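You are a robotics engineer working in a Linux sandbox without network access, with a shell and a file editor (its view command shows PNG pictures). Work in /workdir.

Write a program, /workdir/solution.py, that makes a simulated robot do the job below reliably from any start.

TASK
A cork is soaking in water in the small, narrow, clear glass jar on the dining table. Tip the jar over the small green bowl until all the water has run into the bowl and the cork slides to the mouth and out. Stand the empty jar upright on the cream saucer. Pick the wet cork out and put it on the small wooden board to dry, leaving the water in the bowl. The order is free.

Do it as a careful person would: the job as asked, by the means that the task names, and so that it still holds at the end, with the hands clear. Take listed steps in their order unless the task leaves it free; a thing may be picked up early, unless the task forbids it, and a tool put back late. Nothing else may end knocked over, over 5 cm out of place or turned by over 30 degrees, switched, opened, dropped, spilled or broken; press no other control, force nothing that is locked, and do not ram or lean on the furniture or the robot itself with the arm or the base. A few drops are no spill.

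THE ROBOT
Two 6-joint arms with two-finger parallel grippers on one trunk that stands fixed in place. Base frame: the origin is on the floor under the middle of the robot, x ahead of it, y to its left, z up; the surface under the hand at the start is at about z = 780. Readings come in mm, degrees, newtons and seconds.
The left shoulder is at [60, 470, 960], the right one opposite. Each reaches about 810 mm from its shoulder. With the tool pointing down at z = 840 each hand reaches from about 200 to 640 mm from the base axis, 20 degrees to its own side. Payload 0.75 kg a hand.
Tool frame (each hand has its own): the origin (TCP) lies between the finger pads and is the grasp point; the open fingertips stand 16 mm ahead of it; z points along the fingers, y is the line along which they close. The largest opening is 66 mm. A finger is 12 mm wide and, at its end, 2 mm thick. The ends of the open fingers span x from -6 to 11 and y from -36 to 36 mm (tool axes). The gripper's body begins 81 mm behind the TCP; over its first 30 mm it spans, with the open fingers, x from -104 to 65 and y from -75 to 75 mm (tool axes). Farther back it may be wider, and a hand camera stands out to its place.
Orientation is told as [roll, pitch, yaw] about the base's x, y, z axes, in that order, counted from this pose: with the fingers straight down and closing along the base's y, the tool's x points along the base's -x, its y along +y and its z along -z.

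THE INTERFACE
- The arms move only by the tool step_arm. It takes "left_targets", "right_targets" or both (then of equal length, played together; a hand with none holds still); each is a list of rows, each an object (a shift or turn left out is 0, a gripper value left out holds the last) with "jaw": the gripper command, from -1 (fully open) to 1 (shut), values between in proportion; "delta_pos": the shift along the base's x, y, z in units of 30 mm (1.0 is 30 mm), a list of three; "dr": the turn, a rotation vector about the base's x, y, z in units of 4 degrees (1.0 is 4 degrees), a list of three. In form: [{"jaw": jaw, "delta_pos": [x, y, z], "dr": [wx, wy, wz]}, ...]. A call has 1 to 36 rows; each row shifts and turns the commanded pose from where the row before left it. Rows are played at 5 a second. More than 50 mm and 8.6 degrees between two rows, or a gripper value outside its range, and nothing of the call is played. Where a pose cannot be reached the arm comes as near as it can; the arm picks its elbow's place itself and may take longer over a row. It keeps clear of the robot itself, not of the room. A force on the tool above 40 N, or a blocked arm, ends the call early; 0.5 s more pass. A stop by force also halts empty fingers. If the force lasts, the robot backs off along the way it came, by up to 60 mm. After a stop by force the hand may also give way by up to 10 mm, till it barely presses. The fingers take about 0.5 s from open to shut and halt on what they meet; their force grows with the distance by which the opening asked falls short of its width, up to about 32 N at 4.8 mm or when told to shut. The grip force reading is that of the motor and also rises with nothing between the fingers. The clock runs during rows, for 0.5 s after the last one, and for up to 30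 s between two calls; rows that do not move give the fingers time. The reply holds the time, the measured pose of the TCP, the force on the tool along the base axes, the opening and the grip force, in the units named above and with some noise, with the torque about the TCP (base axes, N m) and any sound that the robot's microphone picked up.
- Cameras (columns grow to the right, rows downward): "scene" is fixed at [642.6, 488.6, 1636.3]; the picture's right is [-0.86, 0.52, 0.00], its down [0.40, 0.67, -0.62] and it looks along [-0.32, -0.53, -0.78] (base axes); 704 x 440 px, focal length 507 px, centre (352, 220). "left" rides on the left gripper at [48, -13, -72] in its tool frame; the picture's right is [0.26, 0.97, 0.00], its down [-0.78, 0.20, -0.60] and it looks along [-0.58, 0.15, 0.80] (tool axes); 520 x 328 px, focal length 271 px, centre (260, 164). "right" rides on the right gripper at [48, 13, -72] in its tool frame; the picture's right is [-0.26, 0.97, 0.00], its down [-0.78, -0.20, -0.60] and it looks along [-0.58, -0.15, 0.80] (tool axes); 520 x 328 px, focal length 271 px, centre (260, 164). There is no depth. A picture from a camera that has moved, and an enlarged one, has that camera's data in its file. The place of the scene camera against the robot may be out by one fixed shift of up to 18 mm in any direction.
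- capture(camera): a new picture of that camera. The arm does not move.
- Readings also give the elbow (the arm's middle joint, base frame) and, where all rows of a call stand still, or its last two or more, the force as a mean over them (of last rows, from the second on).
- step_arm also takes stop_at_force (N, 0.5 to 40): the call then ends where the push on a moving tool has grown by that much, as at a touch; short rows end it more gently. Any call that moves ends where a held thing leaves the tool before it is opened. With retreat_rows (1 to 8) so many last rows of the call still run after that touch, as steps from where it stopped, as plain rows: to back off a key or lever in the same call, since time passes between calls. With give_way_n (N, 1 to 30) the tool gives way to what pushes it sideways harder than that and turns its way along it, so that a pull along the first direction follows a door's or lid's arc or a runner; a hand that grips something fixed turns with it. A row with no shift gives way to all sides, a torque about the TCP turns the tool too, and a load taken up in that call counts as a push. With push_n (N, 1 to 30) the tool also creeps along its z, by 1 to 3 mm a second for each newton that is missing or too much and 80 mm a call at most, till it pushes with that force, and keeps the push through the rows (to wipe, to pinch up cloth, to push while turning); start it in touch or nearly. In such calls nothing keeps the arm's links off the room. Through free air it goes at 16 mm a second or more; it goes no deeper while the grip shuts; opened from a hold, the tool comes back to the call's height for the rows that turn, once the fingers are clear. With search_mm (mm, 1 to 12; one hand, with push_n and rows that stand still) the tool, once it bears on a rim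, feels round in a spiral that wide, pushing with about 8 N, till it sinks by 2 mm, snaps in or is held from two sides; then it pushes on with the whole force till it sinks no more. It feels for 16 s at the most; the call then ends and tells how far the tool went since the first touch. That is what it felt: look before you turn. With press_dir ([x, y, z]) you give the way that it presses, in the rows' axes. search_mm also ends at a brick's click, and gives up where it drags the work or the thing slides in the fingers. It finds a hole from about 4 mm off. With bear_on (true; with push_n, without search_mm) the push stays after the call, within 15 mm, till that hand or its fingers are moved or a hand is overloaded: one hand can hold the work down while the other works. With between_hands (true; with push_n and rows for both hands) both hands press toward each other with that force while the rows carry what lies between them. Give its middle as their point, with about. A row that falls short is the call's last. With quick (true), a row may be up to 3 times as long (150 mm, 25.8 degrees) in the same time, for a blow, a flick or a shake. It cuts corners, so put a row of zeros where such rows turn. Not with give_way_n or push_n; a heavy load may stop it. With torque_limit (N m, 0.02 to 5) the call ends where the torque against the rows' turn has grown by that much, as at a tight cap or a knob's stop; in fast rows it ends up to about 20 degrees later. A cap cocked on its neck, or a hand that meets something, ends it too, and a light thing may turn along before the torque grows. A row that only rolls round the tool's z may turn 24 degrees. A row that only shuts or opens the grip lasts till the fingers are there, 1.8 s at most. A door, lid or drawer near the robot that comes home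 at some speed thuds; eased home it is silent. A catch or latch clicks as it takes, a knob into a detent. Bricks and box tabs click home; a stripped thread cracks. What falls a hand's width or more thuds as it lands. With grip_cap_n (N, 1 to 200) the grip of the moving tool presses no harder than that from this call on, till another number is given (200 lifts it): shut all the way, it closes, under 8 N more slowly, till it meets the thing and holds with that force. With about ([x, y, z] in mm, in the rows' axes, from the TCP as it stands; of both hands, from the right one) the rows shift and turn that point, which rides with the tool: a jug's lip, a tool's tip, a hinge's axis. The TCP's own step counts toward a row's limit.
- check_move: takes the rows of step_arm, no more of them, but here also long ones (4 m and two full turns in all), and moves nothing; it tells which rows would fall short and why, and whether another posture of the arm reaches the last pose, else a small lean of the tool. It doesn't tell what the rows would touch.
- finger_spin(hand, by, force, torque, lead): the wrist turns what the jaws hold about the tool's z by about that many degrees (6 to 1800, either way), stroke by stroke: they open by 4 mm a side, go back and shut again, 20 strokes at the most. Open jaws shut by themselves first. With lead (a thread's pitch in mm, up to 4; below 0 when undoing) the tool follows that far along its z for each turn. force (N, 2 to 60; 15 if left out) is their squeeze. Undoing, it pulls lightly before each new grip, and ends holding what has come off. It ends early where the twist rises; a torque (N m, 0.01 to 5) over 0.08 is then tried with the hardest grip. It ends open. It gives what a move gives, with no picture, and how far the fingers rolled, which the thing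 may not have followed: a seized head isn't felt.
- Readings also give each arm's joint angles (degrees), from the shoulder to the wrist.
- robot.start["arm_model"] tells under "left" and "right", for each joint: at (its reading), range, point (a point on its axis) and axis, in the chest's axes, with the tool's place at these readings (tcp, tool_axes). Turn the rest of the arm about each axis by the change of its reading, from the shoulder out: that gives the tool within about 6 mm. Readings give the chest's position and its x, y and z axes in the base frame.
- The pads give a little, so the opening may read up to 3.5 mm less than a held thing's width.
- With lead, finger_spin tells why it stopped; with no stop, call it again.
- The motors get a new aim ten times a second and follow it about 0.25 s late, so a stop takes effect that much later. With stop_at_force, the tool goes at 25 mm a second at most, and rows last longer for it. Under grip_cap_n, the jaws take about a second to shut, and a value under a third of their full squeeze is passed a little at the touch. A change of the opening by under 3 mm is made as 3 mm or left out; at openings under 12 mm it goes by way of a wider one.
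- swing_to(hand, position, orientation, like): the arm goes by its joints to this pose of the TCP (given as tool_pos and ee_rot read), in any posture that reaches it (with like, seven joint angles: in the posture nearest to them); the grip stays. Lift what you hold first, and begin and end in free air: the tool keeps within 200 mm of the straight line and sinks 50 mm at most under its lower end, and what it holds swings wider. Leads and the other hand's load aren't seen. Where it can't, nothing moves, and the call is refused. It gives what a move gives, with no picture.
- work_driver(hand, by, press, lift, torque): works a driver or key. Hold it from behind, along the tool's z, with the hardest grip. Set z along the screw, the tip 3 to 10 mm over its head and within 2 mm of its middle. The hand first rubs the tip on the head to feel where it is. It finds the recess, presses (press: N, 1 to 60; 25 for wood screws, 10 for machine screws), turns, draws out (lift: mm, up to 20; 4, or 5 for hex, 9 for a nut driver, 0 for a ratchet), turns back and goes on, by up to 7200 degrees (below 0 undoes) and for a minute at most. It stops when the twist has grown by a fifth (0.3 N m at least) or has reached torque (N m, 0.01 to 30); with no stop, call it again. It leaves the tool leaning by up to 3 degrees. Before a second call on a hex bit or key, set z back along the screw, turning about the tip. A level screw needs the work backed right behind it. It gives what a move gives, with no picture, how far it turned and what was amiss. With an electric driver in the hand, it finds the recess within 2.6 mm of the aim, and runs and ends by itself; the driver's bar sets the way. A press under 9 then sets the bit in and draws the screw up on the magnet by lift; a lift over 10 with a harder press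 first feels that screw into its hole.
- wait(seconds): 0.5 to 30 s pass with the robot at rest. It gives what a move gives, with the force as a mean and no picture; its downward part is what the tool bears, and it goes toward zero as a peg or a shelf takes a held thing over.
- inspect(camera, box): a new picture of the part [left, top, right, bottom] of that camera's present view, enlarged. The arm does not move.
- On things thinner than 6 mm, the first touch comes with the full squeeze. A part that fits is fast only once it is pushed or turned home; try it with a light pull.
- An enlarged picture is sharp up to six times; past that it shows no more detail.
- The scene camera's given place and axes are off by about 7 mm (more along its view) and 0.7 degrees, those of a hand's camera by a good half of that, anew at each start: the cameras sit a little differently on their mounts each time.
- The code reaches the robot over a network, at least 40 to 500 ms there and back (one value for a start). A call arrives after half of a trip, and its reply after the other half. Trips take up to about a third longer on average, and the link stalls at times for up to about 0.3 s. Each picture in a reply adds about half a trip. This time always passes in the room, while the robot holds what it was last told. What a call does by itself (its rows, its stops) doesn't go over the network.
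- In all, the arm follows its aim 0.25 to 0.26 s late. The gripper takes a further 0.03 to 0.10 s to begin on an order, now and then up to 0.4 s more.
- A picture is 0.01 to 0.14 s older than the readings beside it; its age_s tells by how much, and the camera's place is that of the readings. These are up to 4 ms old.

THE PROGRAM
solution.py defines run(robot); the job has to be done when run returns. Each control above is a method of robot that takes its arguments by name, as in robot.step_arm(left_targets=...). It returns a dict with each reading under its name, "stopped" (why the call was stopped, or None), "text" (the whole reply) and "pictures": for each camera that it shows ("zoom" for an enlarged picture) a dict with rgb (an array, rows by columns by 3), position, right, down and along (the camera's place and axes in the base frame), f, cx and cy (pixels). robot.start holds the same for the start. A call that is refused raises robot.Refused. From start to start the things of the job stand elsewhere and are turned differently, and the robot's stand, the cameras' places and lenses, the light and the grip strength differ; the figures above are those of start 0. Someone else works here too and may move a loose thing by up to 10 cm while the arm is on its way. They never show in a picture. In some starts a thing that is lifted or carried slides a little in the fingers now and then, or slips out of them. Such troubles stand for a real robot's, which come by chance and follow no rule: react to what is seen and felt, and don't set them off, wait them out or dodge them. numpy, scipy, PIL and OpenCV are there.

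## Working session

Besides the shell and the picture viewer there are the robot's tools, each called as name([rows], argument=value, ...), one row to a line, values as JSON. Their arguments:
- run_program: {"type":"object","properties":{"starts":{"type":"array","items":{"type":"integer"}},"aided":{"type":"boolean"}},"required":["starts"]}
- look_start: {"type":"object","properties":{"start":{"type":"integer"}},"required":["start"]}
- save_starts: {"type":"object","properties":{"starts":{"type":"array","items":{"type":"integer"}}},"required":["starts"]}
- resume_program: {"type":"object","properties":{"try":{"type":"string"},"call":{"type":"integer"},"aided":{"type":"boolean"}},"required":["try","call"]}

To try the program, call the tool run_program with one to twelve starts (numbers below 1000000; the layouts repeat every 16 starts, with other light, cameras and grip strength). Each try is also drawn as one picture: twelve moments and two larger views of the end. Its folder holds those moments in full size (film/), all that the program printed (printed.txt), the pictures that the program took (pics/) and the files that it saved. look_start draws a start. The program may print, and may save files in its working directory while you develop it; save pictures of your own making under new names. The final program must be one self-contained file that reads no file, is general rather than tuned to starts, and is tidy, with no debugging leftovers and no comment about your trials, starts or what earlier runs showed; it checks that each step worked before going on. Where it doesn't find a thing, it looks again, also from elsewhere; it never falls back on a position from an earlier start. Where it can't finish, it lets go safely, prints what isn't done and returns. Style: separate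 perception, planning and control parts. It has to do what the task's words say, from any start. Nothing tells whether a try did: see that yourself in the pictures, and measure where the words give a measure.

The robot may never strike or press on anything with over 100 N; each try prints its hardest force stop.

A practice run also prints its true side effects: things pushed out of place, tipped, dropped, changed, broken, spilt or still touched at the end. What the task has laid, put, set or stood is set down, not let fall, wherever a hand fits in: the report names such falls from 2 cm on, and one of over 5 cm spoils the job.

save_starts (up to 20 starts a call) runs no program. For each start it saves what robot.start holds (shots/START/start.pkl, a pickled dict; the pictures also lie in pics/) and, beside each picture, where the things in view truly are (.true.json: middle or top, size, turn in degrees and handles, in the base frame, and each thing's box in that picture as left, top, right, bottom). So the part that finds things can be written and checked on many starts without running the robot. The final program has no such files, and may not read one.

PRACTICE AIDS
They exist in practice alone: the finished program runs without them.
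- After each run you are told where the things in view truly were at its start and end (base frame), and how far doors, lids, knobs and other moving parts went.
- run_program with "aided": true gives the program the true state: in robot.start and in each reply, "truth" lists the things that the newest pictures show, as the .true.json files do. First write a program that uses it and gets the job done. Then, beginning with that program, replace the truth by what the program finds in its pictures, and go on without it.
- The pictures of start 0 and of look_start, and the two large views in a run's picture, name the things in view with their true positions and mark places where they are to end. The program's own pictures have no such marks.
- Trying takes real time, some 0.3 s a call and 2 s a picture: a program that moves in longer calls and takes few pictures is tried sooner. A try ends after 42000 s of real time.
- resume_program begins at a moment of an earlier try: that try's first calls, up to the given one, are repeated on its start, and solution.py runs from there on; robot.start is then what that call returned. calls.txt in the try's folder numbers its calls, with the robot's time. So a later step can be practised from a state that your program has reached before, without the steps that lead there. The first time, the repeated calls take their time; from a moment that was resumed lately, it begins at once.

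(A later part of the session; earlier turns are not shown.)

```bash
cd /workdir; cat src/b_see.py
```

```text
# ======================================================================== perception

@dataclass
class View:
    """A picture with its camera. A hand camera's view may lean about the pivot, the TCP."""
    rgb: np.ndarray
    position: np.ndarray
    axes: np.ndarray
    focal: float
    centre: np.ndarray
    free: np.ndarray
    pivot: np.ndarray = None

    @staticmethod
    def of(picture, gains=NEUTRAL_GAINS):
        rgb = np.asarray(picture["rgb"], np.float32) * gains
        u, _, v = np.linalg.svd(np.array([picture["right"], picture["down"], picture["along"]], float))
        return View(rgb, np.array(picture["position"], float), u @ v, picture["f"],
                    np.array([picture["cx"], picture["cy"]]) - 0.5, np.ones(rgb.shape[:2], bool))

    def depth(self, points):
        return (points - self.position) @ self.axes[2]

    def project(self, points):
        local = (points - self.position) @ self.axes.T
        return local[..., :2] / np.maximum(local[..., 2:], 1.0) * self.focal + self.centre

    def scale(self, point):
        """Pixels for each mm at that point."""
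        return self.focal / max(self.depth(point), 30.0)

    def leaned(self, lean):
        if self.pivot is None:
            return self
        rotation = turn_by([lean[0], lean[1], 0.0])
        return replace(self, position=self.pivot + rotation @ (self.position - self.pivot),
                       axes=self.axes @ rotation.T)

    def shows(self, pixels):
        height, width = self.free.shape
        inside = ((pixels > 2) & (pixels < [width - 3, height - 3])).all(-1)
        return inside & lookup(self.free, pixels)

    def cover(self, points):
        """The mask of the pixels within the convex outline of the points."""
        mask = np.zeros(self.free.shape, np.uint8)
        pixels = np.clip(self.project(points), -1e4, 1e4).round().astype(np.int32)
        return cv2.fillConvexPoly(mask, cv2.convexHull(pixels), 1) > 0

    def limited_to(self, thing):
        within = self.leaned(thing.lean).cover(thing.points()).astype(np.uint8)
        return replace(self, free=self.free & (cv2.erode(within, np.ones((13, 13), np.uint8)) > 0))


def lookup(image, pixels):
    index = np.clip(pixels + 0.5, 0, [image.shape[1] - 1, image.shape[0] - 1]).astype(np.int32)
    return image[index[..., 1], index[..., 0]]


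def interpolate(image, pixels):
    return cv2.remap(image, pixels.astype(np.float32), None, cv2.INTER_LINEAR, borderMode=cv2.BORDER_REPLICATE)


def blurred(image, sigma):
    return cv2.GaussianBlur(image, (0, 0), sigma)


def wider_than(image, width):
    """The image without its bright parts that are narrower than that many pixels."""
    disc = cv2.getStructuringElement(cv2.MORPH_ELLIPSE, (2 * int(width / 2) + 1,) * 2)
    return cv2.morphologyEx(image, cv2.MORPH_OPEN, disc)


def tints(view):
    """Log ratios of red and of blue to green, which hardly depend on the lighting."""
    log = np.log(blurred(view.rgb, 0.8) + 4)
    return log[..., 0] - log[..., 1], log[..., 2] - log[..., 1]


def glints(view):
    """The mask of the small white highlights."""
    light = np.log(blurred(view.rgb[..., 2], 0.7) + 10)
    spots = (light - wider_than(light, 9) > 0.2) & (tints(view)[1] > -0.15)
    return cv2.dilate(spots.astype(np.uint8), np.ones((5, 5), np.uint8)) > 0


def white_balance(picture):
    """Gains for a camera's colours that give the cloth's beige stripes their usual tints, if enough of them show."""
    view = View.of(picture)
    red, blue = tints(view)
    least, most = cv2.erode(red, np.ones((11, 11))), cv2.dilate(red, np.ones((5, 5)))
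    beige = (least < np.minimum(red - 0.2, 0)) & (most < red + 0.03) & (blue < -0.1) & (view.rgb[..., 1] > 50)
    if beige.sum() < 2000:
        return NEUTRAL_GAINS
    return np.exp([0.15 - np.median(red[beige]), 0.0, -0.245 - np.median(blue[beige])], dtype=np.float32)


# Each field is high on its thing and falls by about 1 or more across the thing's outline.

def green_field(view, near):
    red, blue = tints(view)
    return ramp(-blue, 0.42, 0.66) * ramp(-red, -0.2, -0.05)


def cream_field(view, near):
    return np.log(blurred(view.rgb[..., 2], 0.7) + 10) / 0.4


def plank_field(view, near):
    """Redder than the cloth, without its stripes, and less red than the table."""
    red, _ = tints(view)
    unstriped = wider_than(red, 44 * view.scale(near))
    return (ramp(red, 0.19, 0.29) + ramp(unstriped, 0.08, 0.22)) / 2 * (1 - ramp(red, 0.45, 0.56))


def terracotta_field(view, near):
    return tints(view)[0] / 0.3


def cork_field(view, near):
    """Warmer than the water and the saucer, and not as green as the bowl."""
    red, blue = tints(view)
    return ramp(red, -0.1, 0.1) * ramp(red - blue, 0.25, 0.65)


def stray_cork_field(view, near):
    """Redder than the cloth, wider than its fringes and narrower than the board."""
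    reddish, scale = ramp(tints(view)[0], 0.19, 0.29), view.scale(near)
    return np.maximum(wider_than(reddish, 8 * scale) - wider_than(np.maximum(reddish, ~view.free), 40 * scale), 0)


def finger_field(view):
    """The fingers are darker or greyer than what lies behind them."""
    red, blue = tints(view)
    return np.clip(blue - red / 2, -0.35, 0.0) / 0.25 - np.log(blurred(view.rgb.mean(2), 0.7) + 40) / 0.5


def glass_field(view, near):
    """Dimming, in the mix of colours that best cancels the cloth's pattern around the place."""
    rgb = blurred(view.rgb, 0.8)
    around = view.cover(near + rings([(110, 0)], 12)) & view.free
    if around.sum() < 200:
        around = view.free
    slopes = np.vstack([cv2.Sobel(rgb, -1, dx, 1 - dx)[around][::3] for dx in (0, 1)]).astype(float)
    colour = np.median(rgb[around][::3], axis=0)
    weight = np.ones(len(slopes))
    for _ in range(3):
        mix = np.linalg.solve((slopes * weight[:, None]).T @ slopes + np.eye(3), colour)
        mix /= mix @ colour
        left_over = np.abs(slopes @ mix)
        weight = 1 / (1 + (left_over / (3 * np.median(left_over) + 1e-9)) ** 2)
    return -np.log(np.maximum(rgb @ mix.astype(np.float32), 0.15)) / 0.1


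@dataclass(frozen=True, eq=False)
class Shape:
    """Convex bodies about a thing's foot, one for each way it may look.

    The margin is the width compared across the outline. The doubts tell how far a fit may
    change the thing's height and the view's lean. The berth is kept when passing the thing.
    """
    name: str
    bodies: tuple
    field: object
    margin: float
    least_score: float
    yaws: tuple = (0.0,)
    height_doubt: float = 8.0
    lean_doubt: float = 2.5
    berth: float = 15.0
    ground_z: float = TABLE_Z
    support: "Shape" = None


JAR_BODY = rings([(JAR_RADIUS - 1, 0), (JAR_RADIUS, 3), (JAR_RADIUS, JAR_HEIGHT)])
BOWL_BODY = rings([(BOWL_RADIUS, BOWL_HEIGHT - 1), (68, 45), (59, 25), (43, 8), (30, 0)]) * [1.02, 0.97, 1]
BREAD_BOWL_BODY = rings([(140, 108), (138, 100), (112, 35), (85, 0)])
SAUCER_BODY = rings([(SAUCER_RADIUS, SAUCER_HEIGHT - 1), (45, 0)])
BOARD_BODY = lattice([-0.5, 0.5], [-0.5, 0.5], [0.1, 0.9]) * [*BOARD_SIDES, BOARD_HEIGHT]
STANDING_CORK = rings([(CORK_RADIUS, 0), (CORK_RADIUS, CORK_LENGTH - 1)], 24)
CORK_TOP = STANDING_CORK[24:]
LYING_CORK = (STANDING_CORK - CORK_LENGTH / 2 * UP)[:, ::-1] + CORK_RADIUS * UP
LEANING_CORK = (STANDING_CORK - CORK_LENGTH / 2 * UP) @ turn("y", 58).T + (CORK_RADIUS + 9) * UP

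JAR = Shape("jar", (JAR_BODY,), glass_field, 1.5, 0.6)
BOWL = Shape("bowl", (BOWL_BODY,), green_field, 5.0, 0.35, (0, 60, 120), lean_doubt=0.2)
BREAD_BOWL = Shape("bread bowl", (BREAD_BOWL_BODY,), terracotta_field, 10.0, 0.4, berth=30.0)
SAUCER = Shape("saucer", (SAUCER_BODY,), cream_field, 5.0, 0.5)
JAR_ON_SAUCER = replace(JAR, least_score=0.45, support=SAUCER)
BOARD = Shape("board", (BOARD_BODY,), plank_field, 8.0, 0.4, tuple(range(0, 180, 10)), lean_doubt=4.0)
CORK_ON_CLOTH = Shape("cork", (LYING_CORK, STANDING_CORK), stray_cork_field, 2.5, 0.45,
                      tuple(range(0, 360, 15)), height_doubt=0.3, lean_doubt=0.05)
CORK_IN_BOWL = replace(CORK_ON_CLOTH, bodies=(LYING_CORK, STANDING_CORK, LEANING_CORK), field=cork_field,
                       least_score=0.5, height_doubt=5.0, ground_z=TABLE_Z + BOWL_FLOOR)
CORK_ON_BOARD = replace(CORK_ON_CLOTH, bodies=(LYING_CORK, STANDING_CORK, CORK_TOP), field=cream_field,
                        least_score=0.5, ground_z=TABLE_Z + BOARD_HEIGHT)


@dataclass
class Sighting:
    """Where a thing's foot is, how well its outline matched, and how the view had to lean."""
    shape: Shape
    body: np.ndarray
    place: np.ndarray
    yaw: float = 0.0
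    score: float = -1.0
    lean: tuple = (0.0, 0.0)

    @property
    def sure(self):
        return self.score >= self.shape.least_score

    @property
    def radius(self):
        return apart(self.body, 0 * UP).max()

    @property
    def height(self):
        return self.body[:, 2].max()

    def confirms(self, earlier):
        """A best match that falls where the thing was just seen counts even if it is faint."""
        return self.score >= 0.75 * self.shape.least_score and apart(self.place, earlier.place) < 25

    def points(self):
        return self.body @ turn("z", self.yaw).T + self.place


def outline(view, points, count):
    """Evenly spread points on the outline of a convex body, with their outward image normals."""
    pixels = view.project(points)
    hull = cv2.convexHull(pixels.astype(np.float32), returnPoints=False)[:, 0]
    after = np.roll(hull, -1)
    edges = pixels[after] - pixels[hull]
    lengths = np.linalg.norm(edges, axis=1) + 1e-9
    ends = np.cumsum(lengths)
    along = (np.arange(count) + 0.5) / count * ends[-1]
    edge = np.searchsorted(ends, along)
    share = ((ends[edge] - along) / lengths[edge])[:, None]
    normals = edges[edge][:, ::-1] * [1, -1] / lengths[edge][:, None]
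    return points[hull[edge]] * share + points[after[edge]] * (1 - share), normals


def match(view, field, pixels, normals, margin):
    """The mean drop of the field across the visible part of an outline, from -1 to 1."""
    inner, outer = pixels - margin * normals, pixels + margin * normals
    seen = view.shows(pixels)
    drop = np.clip(lookup(field, inner) - lookup(field, outer), -1, 1)
    return (drop * seen).sum(-1) / np.maximum(seen.sum(-1), 0.55 * seen.shape[-1])


def search(view, field, shape, body, near, radius, has_room):
    """The best matching place and yaw on a grid around a place."""
    step = max(shape.margin, 0.7 / view.scale(near))
    cell = np.arange(-5.5, 6) * step
    offsets = lattice(cell, cell, [0])
    cells = np.arange(-np.ceil(radius / step / 12), np.ceil(radius / step / 12) + 1) * 12 * step
    margin = max(1.5, shape.margin * view.scale(near))
    field = blurred(field, margin / 3)
    best = Sighting(shape, body, near)
    for yaw in shape.yaws if np.ptp(body[:, 0]) > np.ptp(body[:, 1]) + 1 else (0.0,):
        turned = body @ turn("z", yaw).T
        for middle in near + lattice(cells, cells, [0]):
            within = (apart(middle + offsets, near) <= radius) & has_room(shape, middle + offsets)
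            if not within.any() or view.depth(middle + turned).min() < 20:
                continue
            points, normals = outline(view, middle + turned, 48)
            scores = match(view, field, view.project(points + offsets[within, None]), normals, margin)
            if scores.max() > best.score:
                best = Sighting(shape, body, middle + offsets[within][scores.argmax()], yaw, scores.max())
    return best


def edges_near(view, field, pixels, normals, reach):
    """Along each normal, the steepest drop of the field: its pixel, and a weight from 0 to 1."""
    steps = np.linspace(-reach, reach, 2 * int(2 * reach) + 1)
    profiles = interpolate(field, pixels[:, None] + steps[:, None] * normals[:, None])
    drops = -np.gradient(cv2.GaussianBlur(profiles, (9, 1), 1.5), steps, axis=1)
    pick = (np.minimum(drops, 1.0) * (1 - 0.5 * (steps / reach) ** 2) + 0.01 * drops).argmax(1)
    found = pixels + steps[pick, None] * normals
    return found, ramp(drops[np.arange(len(pick)), pick], 0.02, 0.2) * view.shows(found) * view.shows(pixels)


def refine(view, field, guess):
    """Fit place, yaw and the view's lean to the edges along the outline."""
    shape = guess.shape
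    start = np.r_[guess.place, guess.yaw, guess.lean]
    doubt = np.array([30, 30, 0.3 if view.pivot is None else shape.height_doubt, 40, *[shape.lean_doubt] * 2])
    margin = max(1.5, shape.margin * view.scale(guess.place))
    state = start
    for reach in (2 * margin + 3, margin + 2, margin / 2 + 2, 2.5):
        leaned, rotation = view.leaned(state[4:]), turn("z", state[3])
        points, normals = outline(leaned, guess.body @ rotation.T + state[:3], 120)
        found, weight = edges_near(view, field, leaned.project(points), normals, reach)
        body = (points - state[:3]) @ rotation

        def misfit(x):
            pixels = view.leaned(x[4:]).project(body @ turn("z", x[3]).T + x[:3])
            miss = ((pixels - found) * normals).sum(1) / (reach / 3)
            return np.r_[weight * miss / np.sqrt(1 + miss ** 2) * 0.8, (x - start) / doubt]

        state = least_squares(misfit, state, x_scale=doubt, max_nfev=12).x
    fitted = replace(guess, place=state[:3], yaw=state[3], lean=state[4:])
    leaned = view.leaned(fitted.lean)
    points, normals = outline(leaned, fitted.points(), 120)
    return replace(fitted, score=match(view, field, leaned.project(points), normals, margin))


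def find(view, shape, near, radius, has_room=lambda shape, places: True):
    """The best sighting of the shape within the radius, whatever its score."""
    if shape.support:
        view = view.limited_to(find(view, shape.support, at_height(near, TABLE_Z), radius + SAUCER_RADIUS))
    if shape.field is glass_field:
        plain = (tints(view)[0] < 0.4) & (green_field(view, near) < 0.5) & ~glints(view)
        view = replace(view, free=view.free & plain)
    field = shape.field(view, near).astype(np.float32)
    guesses = [search(view, field, shape, body, near, radius, has_room) for body in shape.bodies]
    return max((refine(view, field, guess) if guess.score > 0 else guess for guess in guesses),
               key=lambda seen: seen.score)


def share(view, field, points):
    """Of the visible pixels within the points' outline, the part where a field is high."""
    within = view.cover(points) & view.free
    return (field(view, points.mean(0))[within] > 0.6).sum() / max(within.sum(), 1)


def held_jar_slide(view):
    """How far the upright jar has plainly slid down in the fingers."""
    foot = view.pivot - JAR_GRIP_HEIGHT * UP
    jar = max((find(view, JAR, foot - slide * UP, 12) for slide in range(-12, 40, 4)), key=lambda seen: seen.score)
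    return foot[2] - jar.place[2] if jar.score > 0.75 else 0.0


class Scene:
    """Where the things stand: roughly by the scene camera, then better by the hands' cameras."""

    def __init__(self, picture, hand_views):
        """What the scene camera shows only faintly is confirmed or corrected by the hands' first views."""
        self.gains, self.shift, self.things = white_balance(picture), np.zeros(3), {}
        for shape in (BOWL, SAUCER, BOARD, BREAD_BOWL):
            seen = self.survey(self.view(picture), shape)
            if seen.score < PLAIN_SCORE:
                best = max(seen, *(self.survey(view, shape) for view in hand_views), key=lambda other: other.score)
                seen = replace(seen, score=best.score) if apart(best.place, seen.place) < MOVED_AT_MOST else best
            if seen.sure or shape is not BREAD_BOWL:
                self.things[shape] = seen

    def __getitem__(self, shape):
        return self.things[shape]

    def __iter__(self):
        return iter(self.things.values())

    def view(self, picture):
        view = View.of(picture, self.gains)
        return replace(view, position=view.position + self.shift)

    def survey(self, view, shape):
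        """The things of the job are within reach. The bread bowl matters as far as it is near the bowl."""
        return find(view, shape, self[BOWL].place if shape is BREAD_BOWL else WORK_AREA, WORK_RADIUS, self.has_room)

    def has_room(self, shape, places):
        """Tells for each place whether the shape could stand there: on the table, and not within another thing."""
        radius = apart(shape.bodies[0], 0 * UP).max()
        room = places[:, 0] > TABLE_EDGE_X + radius / 2
        for thing in self:
            if thing.shape not in (shape, shape.support) and shape is not thing.shape.support:
                half_width = np.ptp(thing.body[:, :2], axis=0).min() / 2
                room &= apart(places, thing.place) > max(radius, half_width) + min(radius, half_width) / 3
        return room

    def note(self, seen):
        """Take a hand's sighting. The first one tells by how much the scene camera is out."""
        if not self.shift.any() and seen.shape in self.things:
            error = (seen.place - self[seen.shape].place) * [1, 1, 0]
            self.shift = error * (np.linalg.norm(error) < SCENE_ERROR)
            self.things = {thing.shape: replace(thing, place=thing.place + self.shift) for thing in self}
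        self.things[seen.shape] = seen


# One finger's visible edge in tool axes, y counted from its pad: back, tip, tip, back.
FINGER_EDGE = np.array([[25.1, 28.8, -57.0], [11.3, -0.2, 11.9], [1.4, -0.4, 11.2], [-23.2, 6.4, -57.0]])


def finger_edges(opening):
    edge = FINGER_EDGE + [0, opening / 2, 0]
    return [edge * [1, side, 1] for side in (-1, 1)]


def without_fingers(view, axes, opening):
    """The mask of the pixels that the fingers do not hide."""
    hidden = np.zeros(view.free.shape, np.uint8)
    for edge in finger_edges(opening):
        far_corner = np.array([edge[3, 0], 3 * edge[0, 1], edge[3, 2]])
        hidden |= view.cover(np.vstack([edge, far_corner]) @ axes.T + view.pivot)
    return cv2.dilate(hidden, np.ones((13, 13), np.uint8)) == 0


def mount_shift(view, field, axes, opening):
    """How far the camera truly sits from its given place, in tool axes."""
    points, tangents = [], []
    for side, edge in zip((1, -1), finger_edges(opening)):
        for start, end, first, last in ((1, 0, 0.02, 0.3), (1, 2, 0.15, 0.85), (2, 3, 0.02, 0.3)):
            points.append(edge[start] + np.linspace(first, last, 14)[:, None] * (edge[end] - edge[start]))
            tangents.append(np.tile((edge[end] - edge[start]) * side * np.sign(end - start), (14, 1)))
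    points = np.vstack(points) @ axes.T + view.pivot
    tangents = view.project(points + 0.01 * np.vstack(tangents) @ axes.T) - view.project(points)
    normals = tangents[:, ::-1] * [1, -1] / np.linalg.norm(tangents, axis=1)[:, None]
    across = np.arange(-10.0, 10.1, 1.0)
    shifts = lattice(across, across, np.arange(-21.0, 21.1, 1.5)) @ view.axes
    shift = shifts[match(view, blurred(field, 1.0), view.project(points - shifts[:, None]), normals, 3.0).argmax()]
    for reach in (5.0, 3.0):
        found, weight = edges_near(view, field, view.project(points - shift), normals, reach)
        shift = least_squares(lambda x: weight * ((view.project(points - x) - found) * normals).sum(1),
                              shift, loss="cauchy").x
    return axes.T @ shift


class HandCamera:
    """Turns a hand's pictures into views. The open fingers in them tell how the camera sits on its mount."""

    def __init__(self, picture, position, axes, opening):
        view = View.of(picture)
        self.place, self.axes = axes.T @ (view.position - position), view.axes @ axes
        self.gains, self.shift, self.finger_fields = NEUTRAL_GAINS, np.zeros(3), []
        self.first_view = self.view(picture, opening)

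    def view(self, picture, opening):
        if self.gains is NEUTRAL_GAINS:
            self.gains = white_balance(picture)
        view = View.of(picture, self.gains)
        axes = view.axes.T @ self.axes
        view.pivot = view.position - axes @ self.place
        if opening > FULL_OPENING - 2 and len(self.finger_fields) < 6:
            self.finger_fields.append(finger_field(view))
            self.shift = mount_shift(view, np.mean(self.finger_fields, axis=0), axes, FULL_OPENING)
        view.position = view.position + axes @ self.shift
        view.free = without_fingers(view, axes, opening)
        return view
```

```bash
cd /workdir; cat src/c_plan.py src/d_control.py
```

```text
# ======================================================================== planning

class Kinematics:
    """One six-joint arm in closed form. The bend is the sign of the wrist's pitch."""
    LEVEL = tool_axes(0, 0)

    def __init__(self, start, side):
        model = start["arm_model"][side]
        point = np.array(model["point"])
        upper_arm, outward = point[3] - point[1], level(heading_of(model["tcp"] - point[1]))
        self.shoulder = point[1] + start["chest position"]
        self.upper = np.linalg.norm(upper_arm)
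        self.fore = np.linalg.norm(point[5] - point[3])
        self.hand = np.linalg.norm(model["tcp"] - point[5])
        self.crank = np.degrees(np.arctan2(upper_arm @ outward, upper_arm[2])) - model["at"][1]
        self.mirror = -np.sign(model["axis"][0][2])
        self.signs = np.array([-self.mirror, 1, 1, -self.mirror, 1, -self.mirror])
        self.limits = np.delete(model["range"], 2, axis=0)

    def bearing(self, place):
        return heading_of(place - self.shoulder)

    def wrist(self, position, axes):
        return position - self.hand * axes[:, 2] - self.shoulder

    def spare_reach(self, position, axes):
        return self.upper + self.fore - np.linalg.norm(self.wrist(position, axes))

    def joints(self, position, axes, bend):
        """The joint angles for a pose, or for the nearest one when it is too far."""
        wrist = self.wrist(position, axes)
        span = np.linalg.norm(wrist)
        yaw, chord = heading_of(wrist), np.degrees(np.arccos(wrist[2] / span))
        at_shoulder, at_wrist = (np.degrees(np.arccos(np.clip((a * a + span ** 2 - b * b) / (2 * a * span), -1, 1)))
                                 for a, b in ((self.upper, self.fore), (self.fore, self.upper)))
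        rest = turn("ZY", [yaw, chord + at_wrist - 90]).T @ axes @ self.LEVEL.T
        wrist_angles = np.degrees([np.arctan2(bend * rest[1, 0], -bend * rest[2, 0]),
                                   bend * np.arccos(np.clip(rest[0, 0], -1, 1)),
                                   np.arctan2(bend * rest[0, 1], bend * rest[0, 2])])
        arm_angles = [yaw, chord - at_shoulder - self.crank, at_shoulder + at_wrist + self.crank]
        return np.r_[arm_angles, wrist_angles] * self.signs

    def pose(self, joints):
        q = joints * self.signs
        upper, fore = turn("ZY", [q[0], q[1] + self.crank - 90]), turn("ZY", [q[0], q[1] + q[2] - 90])
        axes = fore @ turn("XYX", q[3:]) @ self.LEVEL
        return self.shoulder + self.upper * upper[:, 0] + self.fore * fore[:, 0] + self.hand * axes[:, 2], axes

    def slack(self, position, axes, bend):
        """How far a pose is from joint limits, a straight wrist and a stretched elbow; below 0 is out of reach."""
        joints = self.joints(position, axes, bend)
        return min((joints - self.limits[:, 0]).min(), (self.limits[:, 1] - joints).min(),
                   abs(joints[4]) - 5, (self.spare_reach(position, axes) - 3) / 3)

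    def paced(self, postures, slowness=1):
        """Postures for the rows after the first. A nearly straight elbow reads its friction as force: go slowly."""
        rows = []
        for before, after in zip(postures, postures[1:]):
            elbow_step = max(1.5, (min(before[2], after[2]) - self.crank) / 10)
            count = slowness * (1 + int(max(abs(after[2] - before[2]) / elbow_step, abs(after - before).max() / 12)))
            rows.extend(np.linspace(before, after, count + 1)[1:])
        return rows


JAR_BEND, CORK_BEND = -1, 1
JAR_DIP, POUR_DIP = 35.0, 22.0  # how far the fingers point below level: on the upright jar, and as the water runs
SWERVES = (20, 25, 30, 15, 35, 12, 40, 50)  # in order of preference
STAND_OFF, STAND_OFF_HEIGHT = 132.0, 55.0  # the jar's foot before the pour, from the bowl's foot
LIP_SETBACK = 16.0  # how far short of the bowl's middle the lip stays
FINGERTIP = 16.0  # ahead of the TCP
CORK_OPENING, SNUG_OPENING = 40.0, 29.0
EASY_SPARE_REACH, EASY_SLACK, CLEARANCE = 32.0, 9.0, 18.0

GRIPPER_BODY = np.vstack([lattice([-25, 25], np.linspace(-75, 75, 7), [-81, -111]),
                          lattice([-95, -60], [-24, 0, 24], [-81]), lattice([-104], [-24, 0, 24], [-102, -111]),
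                          lattice([45, 65], [-30, 0, 30], [-66, -81, -111])])
JAR_IN_HAND = tool_axes(0, JAR_DIP, 180)


def held_jar(radius=JAR_RADIUS, low=0.0, high=JAR_HEIGHT):
    """Points on the gripped jar, in tool axes."""
    return (rings([(radius, z) for z in np.linspace(low, high, 5)], 16) - JAR_GRIP_HEIGHT * UP) @ JAR_IN_HAND


def hand_points(opening):
    """Points on the fingers' backs and the gripper's body, in tool axes."""
    fingers = [lattice(np.interp(z, [-57, FINGERTIP], [24, 6]) * np.array([-1, 1]),
                       (opening / 2 + np.interp(z, [-57, FINGERTIP], [29, 2])) * np.array([-1, 1]), [z])
               for z in np.linspace(FINGERTIP, -57, 6)]
    return np.vstack(fingers + [GRIPPER_BODY])


def headroom(points, things):
    """The least height of the points over the table and the things with their berths."""
    ground = np.full(len(points), TABLE_Z)
    for thing in things:
        outside = apart(points, thing.place) - thing.radius - thing.shape.berth
        ground = np.maximum(ground, np.interp(outside, [0, 25], [max(thing.place[2], TABLE_Z) + thing.height, TABLE_Z]))
    return (points[:, 2] - ground).min()


def drawn_in(kin, position, axes, most):
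    """The position, brought nearer to the shoulder till the elbow is well bent."""
    back = np.clip(EASY_SPARE_REACH - kin.spare_reach(position, axes), 0, most)
    return position - back * level(heading_of(kin.wrist(position, axes)))


def straight(start, end, speed):
    """Poses, one for each row, that ease along a straight line. The speed is in mm for a row."""
    shift, twist = end[0] - start[0], turn_between(start[1], end[1])
    count = int(np.ceil(max(np.linalg.norm(shift), 5 * np.linalg.norm(twist), 1.0) / speed))
    shares = np.sin(np.arange(1, count + 1) / count * np.pi / 2) ** 2
    return [(start[0] + part * shift, turn_by(part * twist) @ start[1]) for part in shares]


def route(kin, start, end, points, things, speed):
    """A straight way if the points (tool axes) keep clear of the things on it, else one up, across and down."""
    line = straight(start, end, 8.0)
    lack = max(CLEARANCE - headroom(points @ axes.T + position, things) for position, axes in line)
    raised = [(drawn_in(kin, position + lack * UP, axes, 10.0), axes) for position, axes in (start, end)]
    stops = [start, *raised, end] if lack > 3 else [start, end]
    return [pose for first, second in zip(stops, stops[1:]) for pose in straight(first, second, speed)]


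def jar_axes(kin, place, swerve, dip, roll=0.0):
    """The side grip, camera uppermost. The swerve from the shoulder's bearing keeps the wrist bent."""
    return tool_axes(kin.bearing(place) + swerve, dip, 180 + roll)


def upright_jar_pose(kin, foot, height, things, dip):
    """The hand's pose that much over its grip on a jar standing at the foot."""
    position = foot + JAR_GRIP_HEIGHT * UP

    def merit(swerve):
        axes = jar_axes(kin, foot, swerve, dip)
        slack = min(kin.slack(position + lift * UP, axes, JAR_BEND) for lift in (0, 100))
        room = headroom(hand_points(FULL_OPENING) @ axes.T + position, things) - 5
        return min(slack, EASY_SLACK / 2), min(slack, room, EASY_SLACK)

    axes = jar_axes(kin, foot, max(SWERVES, key=merit), dip)
    return drawn_in(kin, position + height * UP, axes, max(0.0, height - 60)), axes


def pour_pose(kin, scene, swerve, roll, last_dip):
    """The lowest safe pose at that roll.

    The jar starts beside the bowl. As it tips, its lip moves to short of the middle, since the cork flies onward.
    """
    bowl, dip = scene[BOWL], np.interp(roll, [20, 80, 175], [JAR_DIP, POUR_DIP, last_dip])
    axes = jar_axes(kin, bowl.place, swerve, dip, roll)
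    jar_up = axes @ JAR_IN_HAND[2]
    tilt = np.arccos(min(1.0, jar_up[2]))
    flow = level(heading_of(jar_axes(kin, bowl.place, swerve, dip, max(roll, 60)) @ JAR_IN_HAND[2]))
    lip = (JAR_HEIGHT - JAR_GRIP_HEIGHT) * jar_up + JAR_RADIUS * (flow * np.cos(tilt) - UP * np.sin(tilt))
    beside = bowl.place - STAND_OFF * level(heading_of(axes[:, 2]) - 50)
    over = drawn_in(kin, bowl.place - LIP_SETBACK * flow - lip + 90 * UP, axes, 16.0)
    position = at_height(beside + (over - beside) * ramp(np.degrees(tilt), 10, 68),
                         TABLE_Z + JAR_GRIP_HEIGHT + STAND_OFF_HEIGHT)
    points = np.vstack([hand_points(2 * JAR_RADIUS), held_jar()]) @ axes.T + position
    return position + max(0.0, CLEARANCE + 4 - headroom(points, scene)) * UP, axes


def pour_path(kin, scene, last_dip):
    """Poses, one for each row, that turn the jar mouth down: slowly while the water and the cork leave."""
    def merit(swerve):
        poses = [pour_pose(kin, scene, swerve, roll, last_dip) for roll in np.linspace(0, 175, 12)]
        slack = min(kin.slack(*pose, JAR_BEND) for pose in poses)
        return slack > 0, min(slack, EASY_SLACK) - max(position[2] for position, _ in poses) // 10

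    swerve = max(SWERVES, key=merit)
    if not merit(swerve)[0]:
        raise Trouble("the bowl is out of reach for pouring")
    rolls = np.r_[np.arange(0, 70, 5), np.arange(70, 176, 2.5)]
    return [pour_pose(kin, scene, swerve, roll, last_dip) for roll in rolls]


def steep_axes(kin, place, heading):
    """Fingers down with the tool's x against the heading, tilted away from the shoulder as the reach needs."""
    for tilt in range(0, 45, 3):
        axes = turn_by(level(kin.bearing(place) - 90) * tilt) @ tool_axes(heading, 90)
        if min(kin.slack(place + lift * UP, axes, CORK_BEND) for lift in (20, 60)) > EASY_SLACK:
            break
    return axes


def overhead_pose(kin, place, height, axes=None, least_back=0.0):
    """A pose that much higher than the place and pointing at it, drawn back so that the fingers do not hide it."""
    axes = steep_axes(kin, place, kin.bearing(place)) if axes is None else axes
    back = level(heading_of(axes[:, 0])) * max(least_back, 0.4 * (height - 60))
    position = place + height * axes[:, 2] / axes[2, 2] + back
    return drawn_in(kin, position, axes, max(0.0, height - 80)), axes


def cork_axes(kin, cork, heading):
    """The fingers close across a lying cork; of its two ends, the one nearer to the heading is taken."""
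    if cork.radius > CORK_LENGTH / 2 - 3:
        heading += (cork.yaw - heading + 90) % 180 - 90
    return steep_axes(kin, cork.place, heading)


def cork_grip_point(cork, axes, bowl):
    """The hand points at the cork's middle and goes as deep as keeps the fingertips clear.

    Near the bowl's wall it shifts a little inward, and minds the wall's slope.
    """
    point, in_bowl = cork.points().mean(0), cork.shape is CORK_IN_BOWL
    if in_bowl:
        for way in level(heading_of(axes[:, 0])), level(heading_of(axes[:, 1])):
            point = point + way * np.interp((bowl.place - point) @ way, [-21, -13, 13, 21], [-3.5, 0, 0, 3.5])
    for depth in np.arange(15.0, -40.0, -0.5):
        tips = point + depth * axes[:, 2] + hand_points(SNUG_OPENING)[:4] @ axes.T
        heights = tips[:, 2] - cork.shape.ground_z
        wall = np.maximum(apart(tips, bowl.place) - BOWL_FLOOR_RADIUS, 0) * in_bowl
        if heights.mean() > 5 and (heights - wall).min() > 1:
            break
    return point + depth * axes[:, 2]


# ======================================================================== control

JOINT_PLAY = np.array([0.07, 1.0, 0.36, 0.0, 0.0, 0.0])  # how far friction keeps each joint short of its aim
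SINKING_FRICTION, TOUCH = 6.0, 2.5  # N: the push read while sinking freely, and what a touch adds to it
MOST_LAG = 14.0  # a hand that stays this far above its aim rests on something
SLIDE_ALLOWANCE = 12.0  # a held thing is carried as if it hung this much lower


class Arm:
    """One arm with its gripper and camera.

    Each joint is aimed past its goal: by its play in the way it is going, to overcome friction,
    and by a trim that is learned from where the last free move ended.
    """

    def __init__(self, robot, side):
        self.robot, self.side = robot, side
        self.kin = Kinematics(robot.start, side)
        self.read(robot.start)
        self.aim = self.goal = self.pose
        self.way, self.trim = np.zeros(6), np.zeros(6)
        self.jaw = -1.0
        self.held_width = self.load = self.taken_at = self.last_held_at = None
        self.camera = HandCamera(robot.start["pictures"][side], self.position, self.axes, self.opening)

    @property
    def pose(self):
        return self.position, self.axes

    @property
    def joints(self):
        return self.kin.joints(*self.pose, self.bend)

    @property
    def holding(self):
        return self.held_width is not None

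    def read(self, reply):
        self.position = np.array(reply[f"{self.side}_tool_pos"], float)
        self.axes = turn("xyz", reply[f"{self.side}_ee_rot"]) @ FINGERS_DOWN
        self.opening = reply[f"{self.side}_gripper_width"]
        self.push = reply[f"{self.side}_wrist_force"][2]
        self.bend = 1 if reply[f"{self.side}_joint angles"][5] >= 0 else -1

    def view(self):
        return self.camera.view(self.robot.capture(camera=self.side)["pictures"][self.side], self.opening)

    # ---------------------------------------------------------------- moving

    def rows_along(self, postures):
        rows, passed = [], self.joints
        for joints in postures:
            moving = np.abs(joints - passed) > 0.1
            self.way = np.where(moving, np.sign(joints - passed), self.way)
            passed = np.where(moving, joints, passed)
            aim = self.kin.pose(joints + self.trim + self.way * JOINT_PLAY)
            shift, twist = aim[0] - self.aim[0], turn_between(self.aim[1], aim[1])
            count = 1 + int(max(np.linalg.norm(shift) / 49, np.linalg.norm(twist) / 8.5))
            rows += [{"jaw": self.jaw, "delta_pos": list(shift / count / 30), "dr": list(twist / count / 4)}] * count
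            self.aim = aim
        return rows + [{"jaw": self.jaw}]

    def play(self, rows, **options):
        """Tells whether all the rows were played."""
        for first in range(0, len(rows), 36):
            reply = self.robot.step_arm(**{f"{self.side}_targets": rows[first:first + 36]}, **options)
            self.read(reply)
            if reply["stopped"]:
                self.aim = self.pose
                self.read(self.robot.step_arm(**{f"{self.side}_targets": [{"jaw": self.jaw}] * 5}))
            if self.holding:
                self.last_held_at = self.position
                if self.opening < self.held_width - 6:
                    self.held_width = None
                    raise Trouble(f"the {self.side} hand lost its hold")
            if reply["stopped"]:
                return False
        return True

    def follow(self, poses, in_free_air=True):
        """Tells whether the arm got through. In free air a stop is put down to friction, and it goes on slowly."""
        if min(self.kin.slack(*pose, self.bend) for pose in poses) < -1:
            raise Trouble(f"the {self.side} arm cannot reach that far")
        postures = [self.kin.joints(*pose, self.bend) for pose in poses]
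        self.goal = poses[-1]
        for slowness in (1, 2, 3) if in_free_air else (1,):
            if self.play(self.rows_along(self.kin.paced([self.joints] + postures, slowness))):
                self.trim += np.clip(postures[-1] - self.joints, -2, 2) * in_free_air
                return True
            postures = postures[np.linalg.norm(np.array(postures) - self.joints, axis=1).argmin():]
        if in_free_air:
            raise Trouble(f"the {self.side} arm is blocked")
        return False

    def move(self, position, axes, speed=28.0):
        self.follow(straight(self.pose, (position, axes), speed))

    def rise(self, z):
        if self.position[2] < z - 8:
            self.move(drawn_in(self.kin, at_height(self.position, z), self.axes, 10.0), self.axes, 16.0)

    def travel(self, position, axes, bend, things):
        """Go to a pose clear of the things, by way of the joints if the wrist has to bend the other way."""
        if bend != self.bend:
            self.rise(TABLE_Z + 240)
            self.swing(at_height(position, max(position[2], TABLE_Z + 240)), axes, bend)
        self.rise(position[2] - 50)
        if np.linalg.norm(position - self.position) + angle_between(self.axes, axes) > 12:
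            points = np.vstack([hand_points(self.opening)] + [self.load] * self.holding)
            self.follow(route(self.kin, self.pose, (position, axes), points, things, 16.0 if self.holding else 28.0))

    def swing(self, position, axes, bend):
        joints, before = self.kin.joints(position, axes, bend), self.joints
        angles = Rotation.from_matrix(axes @ FINGERS_DOWN).as_euler("xyz", degrees=True)
        try:
            reply = self.robot.swing_to(hand=self.side, position=list(position), orientation=list(angles),
                                        like=list(np.insert(joints, 2, 0.0)))
        except self.robot.Refused as refusal:
            raise Trouble(f"the {self.side} arm cannot swing there ({refusal})") from refusal
        self.read(reply)
        if reply["stopped"] or self.bend != bend:
            self.aim = self.pose
            raise Trouble(f"the {self.side} arm did not finish its swing")
        self.aim = self.goal = position, axes
        self.way = np.sign(joints - before)
        self.trim = joints - self.joints - self.way * JOINT_PLAY

    def descend(self, position, axes, way=-UP):
        """Line up over the goal, then go straight down to it that way."""
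        for _ in range(3):
            ahead = position - self.position
            if np.linalg.norm(np.cross(ahead, way)) < 2.5 and angle_between(self.axes, axes) < 3:
                break
            self.move(position - way * max(0.0, ahead @ way - 3), axes)
        if not self.follow(straight(self.pose, (position, axes), 9.0), in_free_air=False):
            raise Trouble(f"the {self.side} hand met something on its way down")

    def touch_down(self, lowest_z, way=-UP):
        """Tells whether the hand, sinking in short steps, met a push beyond its friction. If so, it eases off."""
        position, axes = self.goal
        pushes = [self.push]
        while self.position[2] > lowest_z + 1.5:
            step = way / -way[2] * min(4.0, self.position[2] - lowest_z)
            through = self.follow([(position + step / 2, axes), (position + step, axes)], in_free_air=False)
            position = position + step
            lag, friction = self.position[2] - position[2], max(SINKING_FRICTION, np.median(pushes))
            if not through or lag > MOST_LAG or lag > 2 and self.push > friction + TOUCH:
                self.follow([(position + lag * way / way[2], axes)], in_free_air=False)
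                return True
            pushes.append(self.push)
        return False

    # ---------------------------------------------------------------- the gripper

    def open(self, opening=FULL_OPENING):
        self.held_width, jaw = None, 1 - 2 * opening / FULL_OPENING
        if jaw != self.jaw:
            self.jaw = jaw
            self.play([{"jaw": jaw}] * 3)

    def grip(self, thing, width, force):
        """Shut the fingers on a thing of that width."""
        self.jaw = 1.0
        self.play([{"jaw": self.jaw}] * 3, grip_cap_n=force)
        if not width - 8 < self.opening < width + 4:
            raise Trouble(f"the {self.side} hand missed its grip")
        self.held_width, self.taken_at = self.opening, self.pose
        self.load = (thing.points() - SLIDE_ALLOWANCE * UP - self.position) @ self.axes

    def let_go(self, opening):
        """Open if shut, and draw the fingers out backward and up."""
        if self.jaw == 1.0:
            self.open(opening)
        if self.position[2] < TABLE_Z + 120:
            self.move(self.position - 45 * self.axes[:, 2] + 15 * UP, self.axes, 12.0)
        self.rise(TABLE_Z + 170)

    def set_down(self, position, axes, opening):
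        """Lower what is held till it rests, which should be near that pose, and let go."""
        self.descend(at_height(position, min(self.position[2], position[2] + 18)), axes)
        if not self.touch_down(position[2] - 25):
            raise Trouble(f"nothing was felt under the {self.side} hand")
        self.let_go(opening)
```

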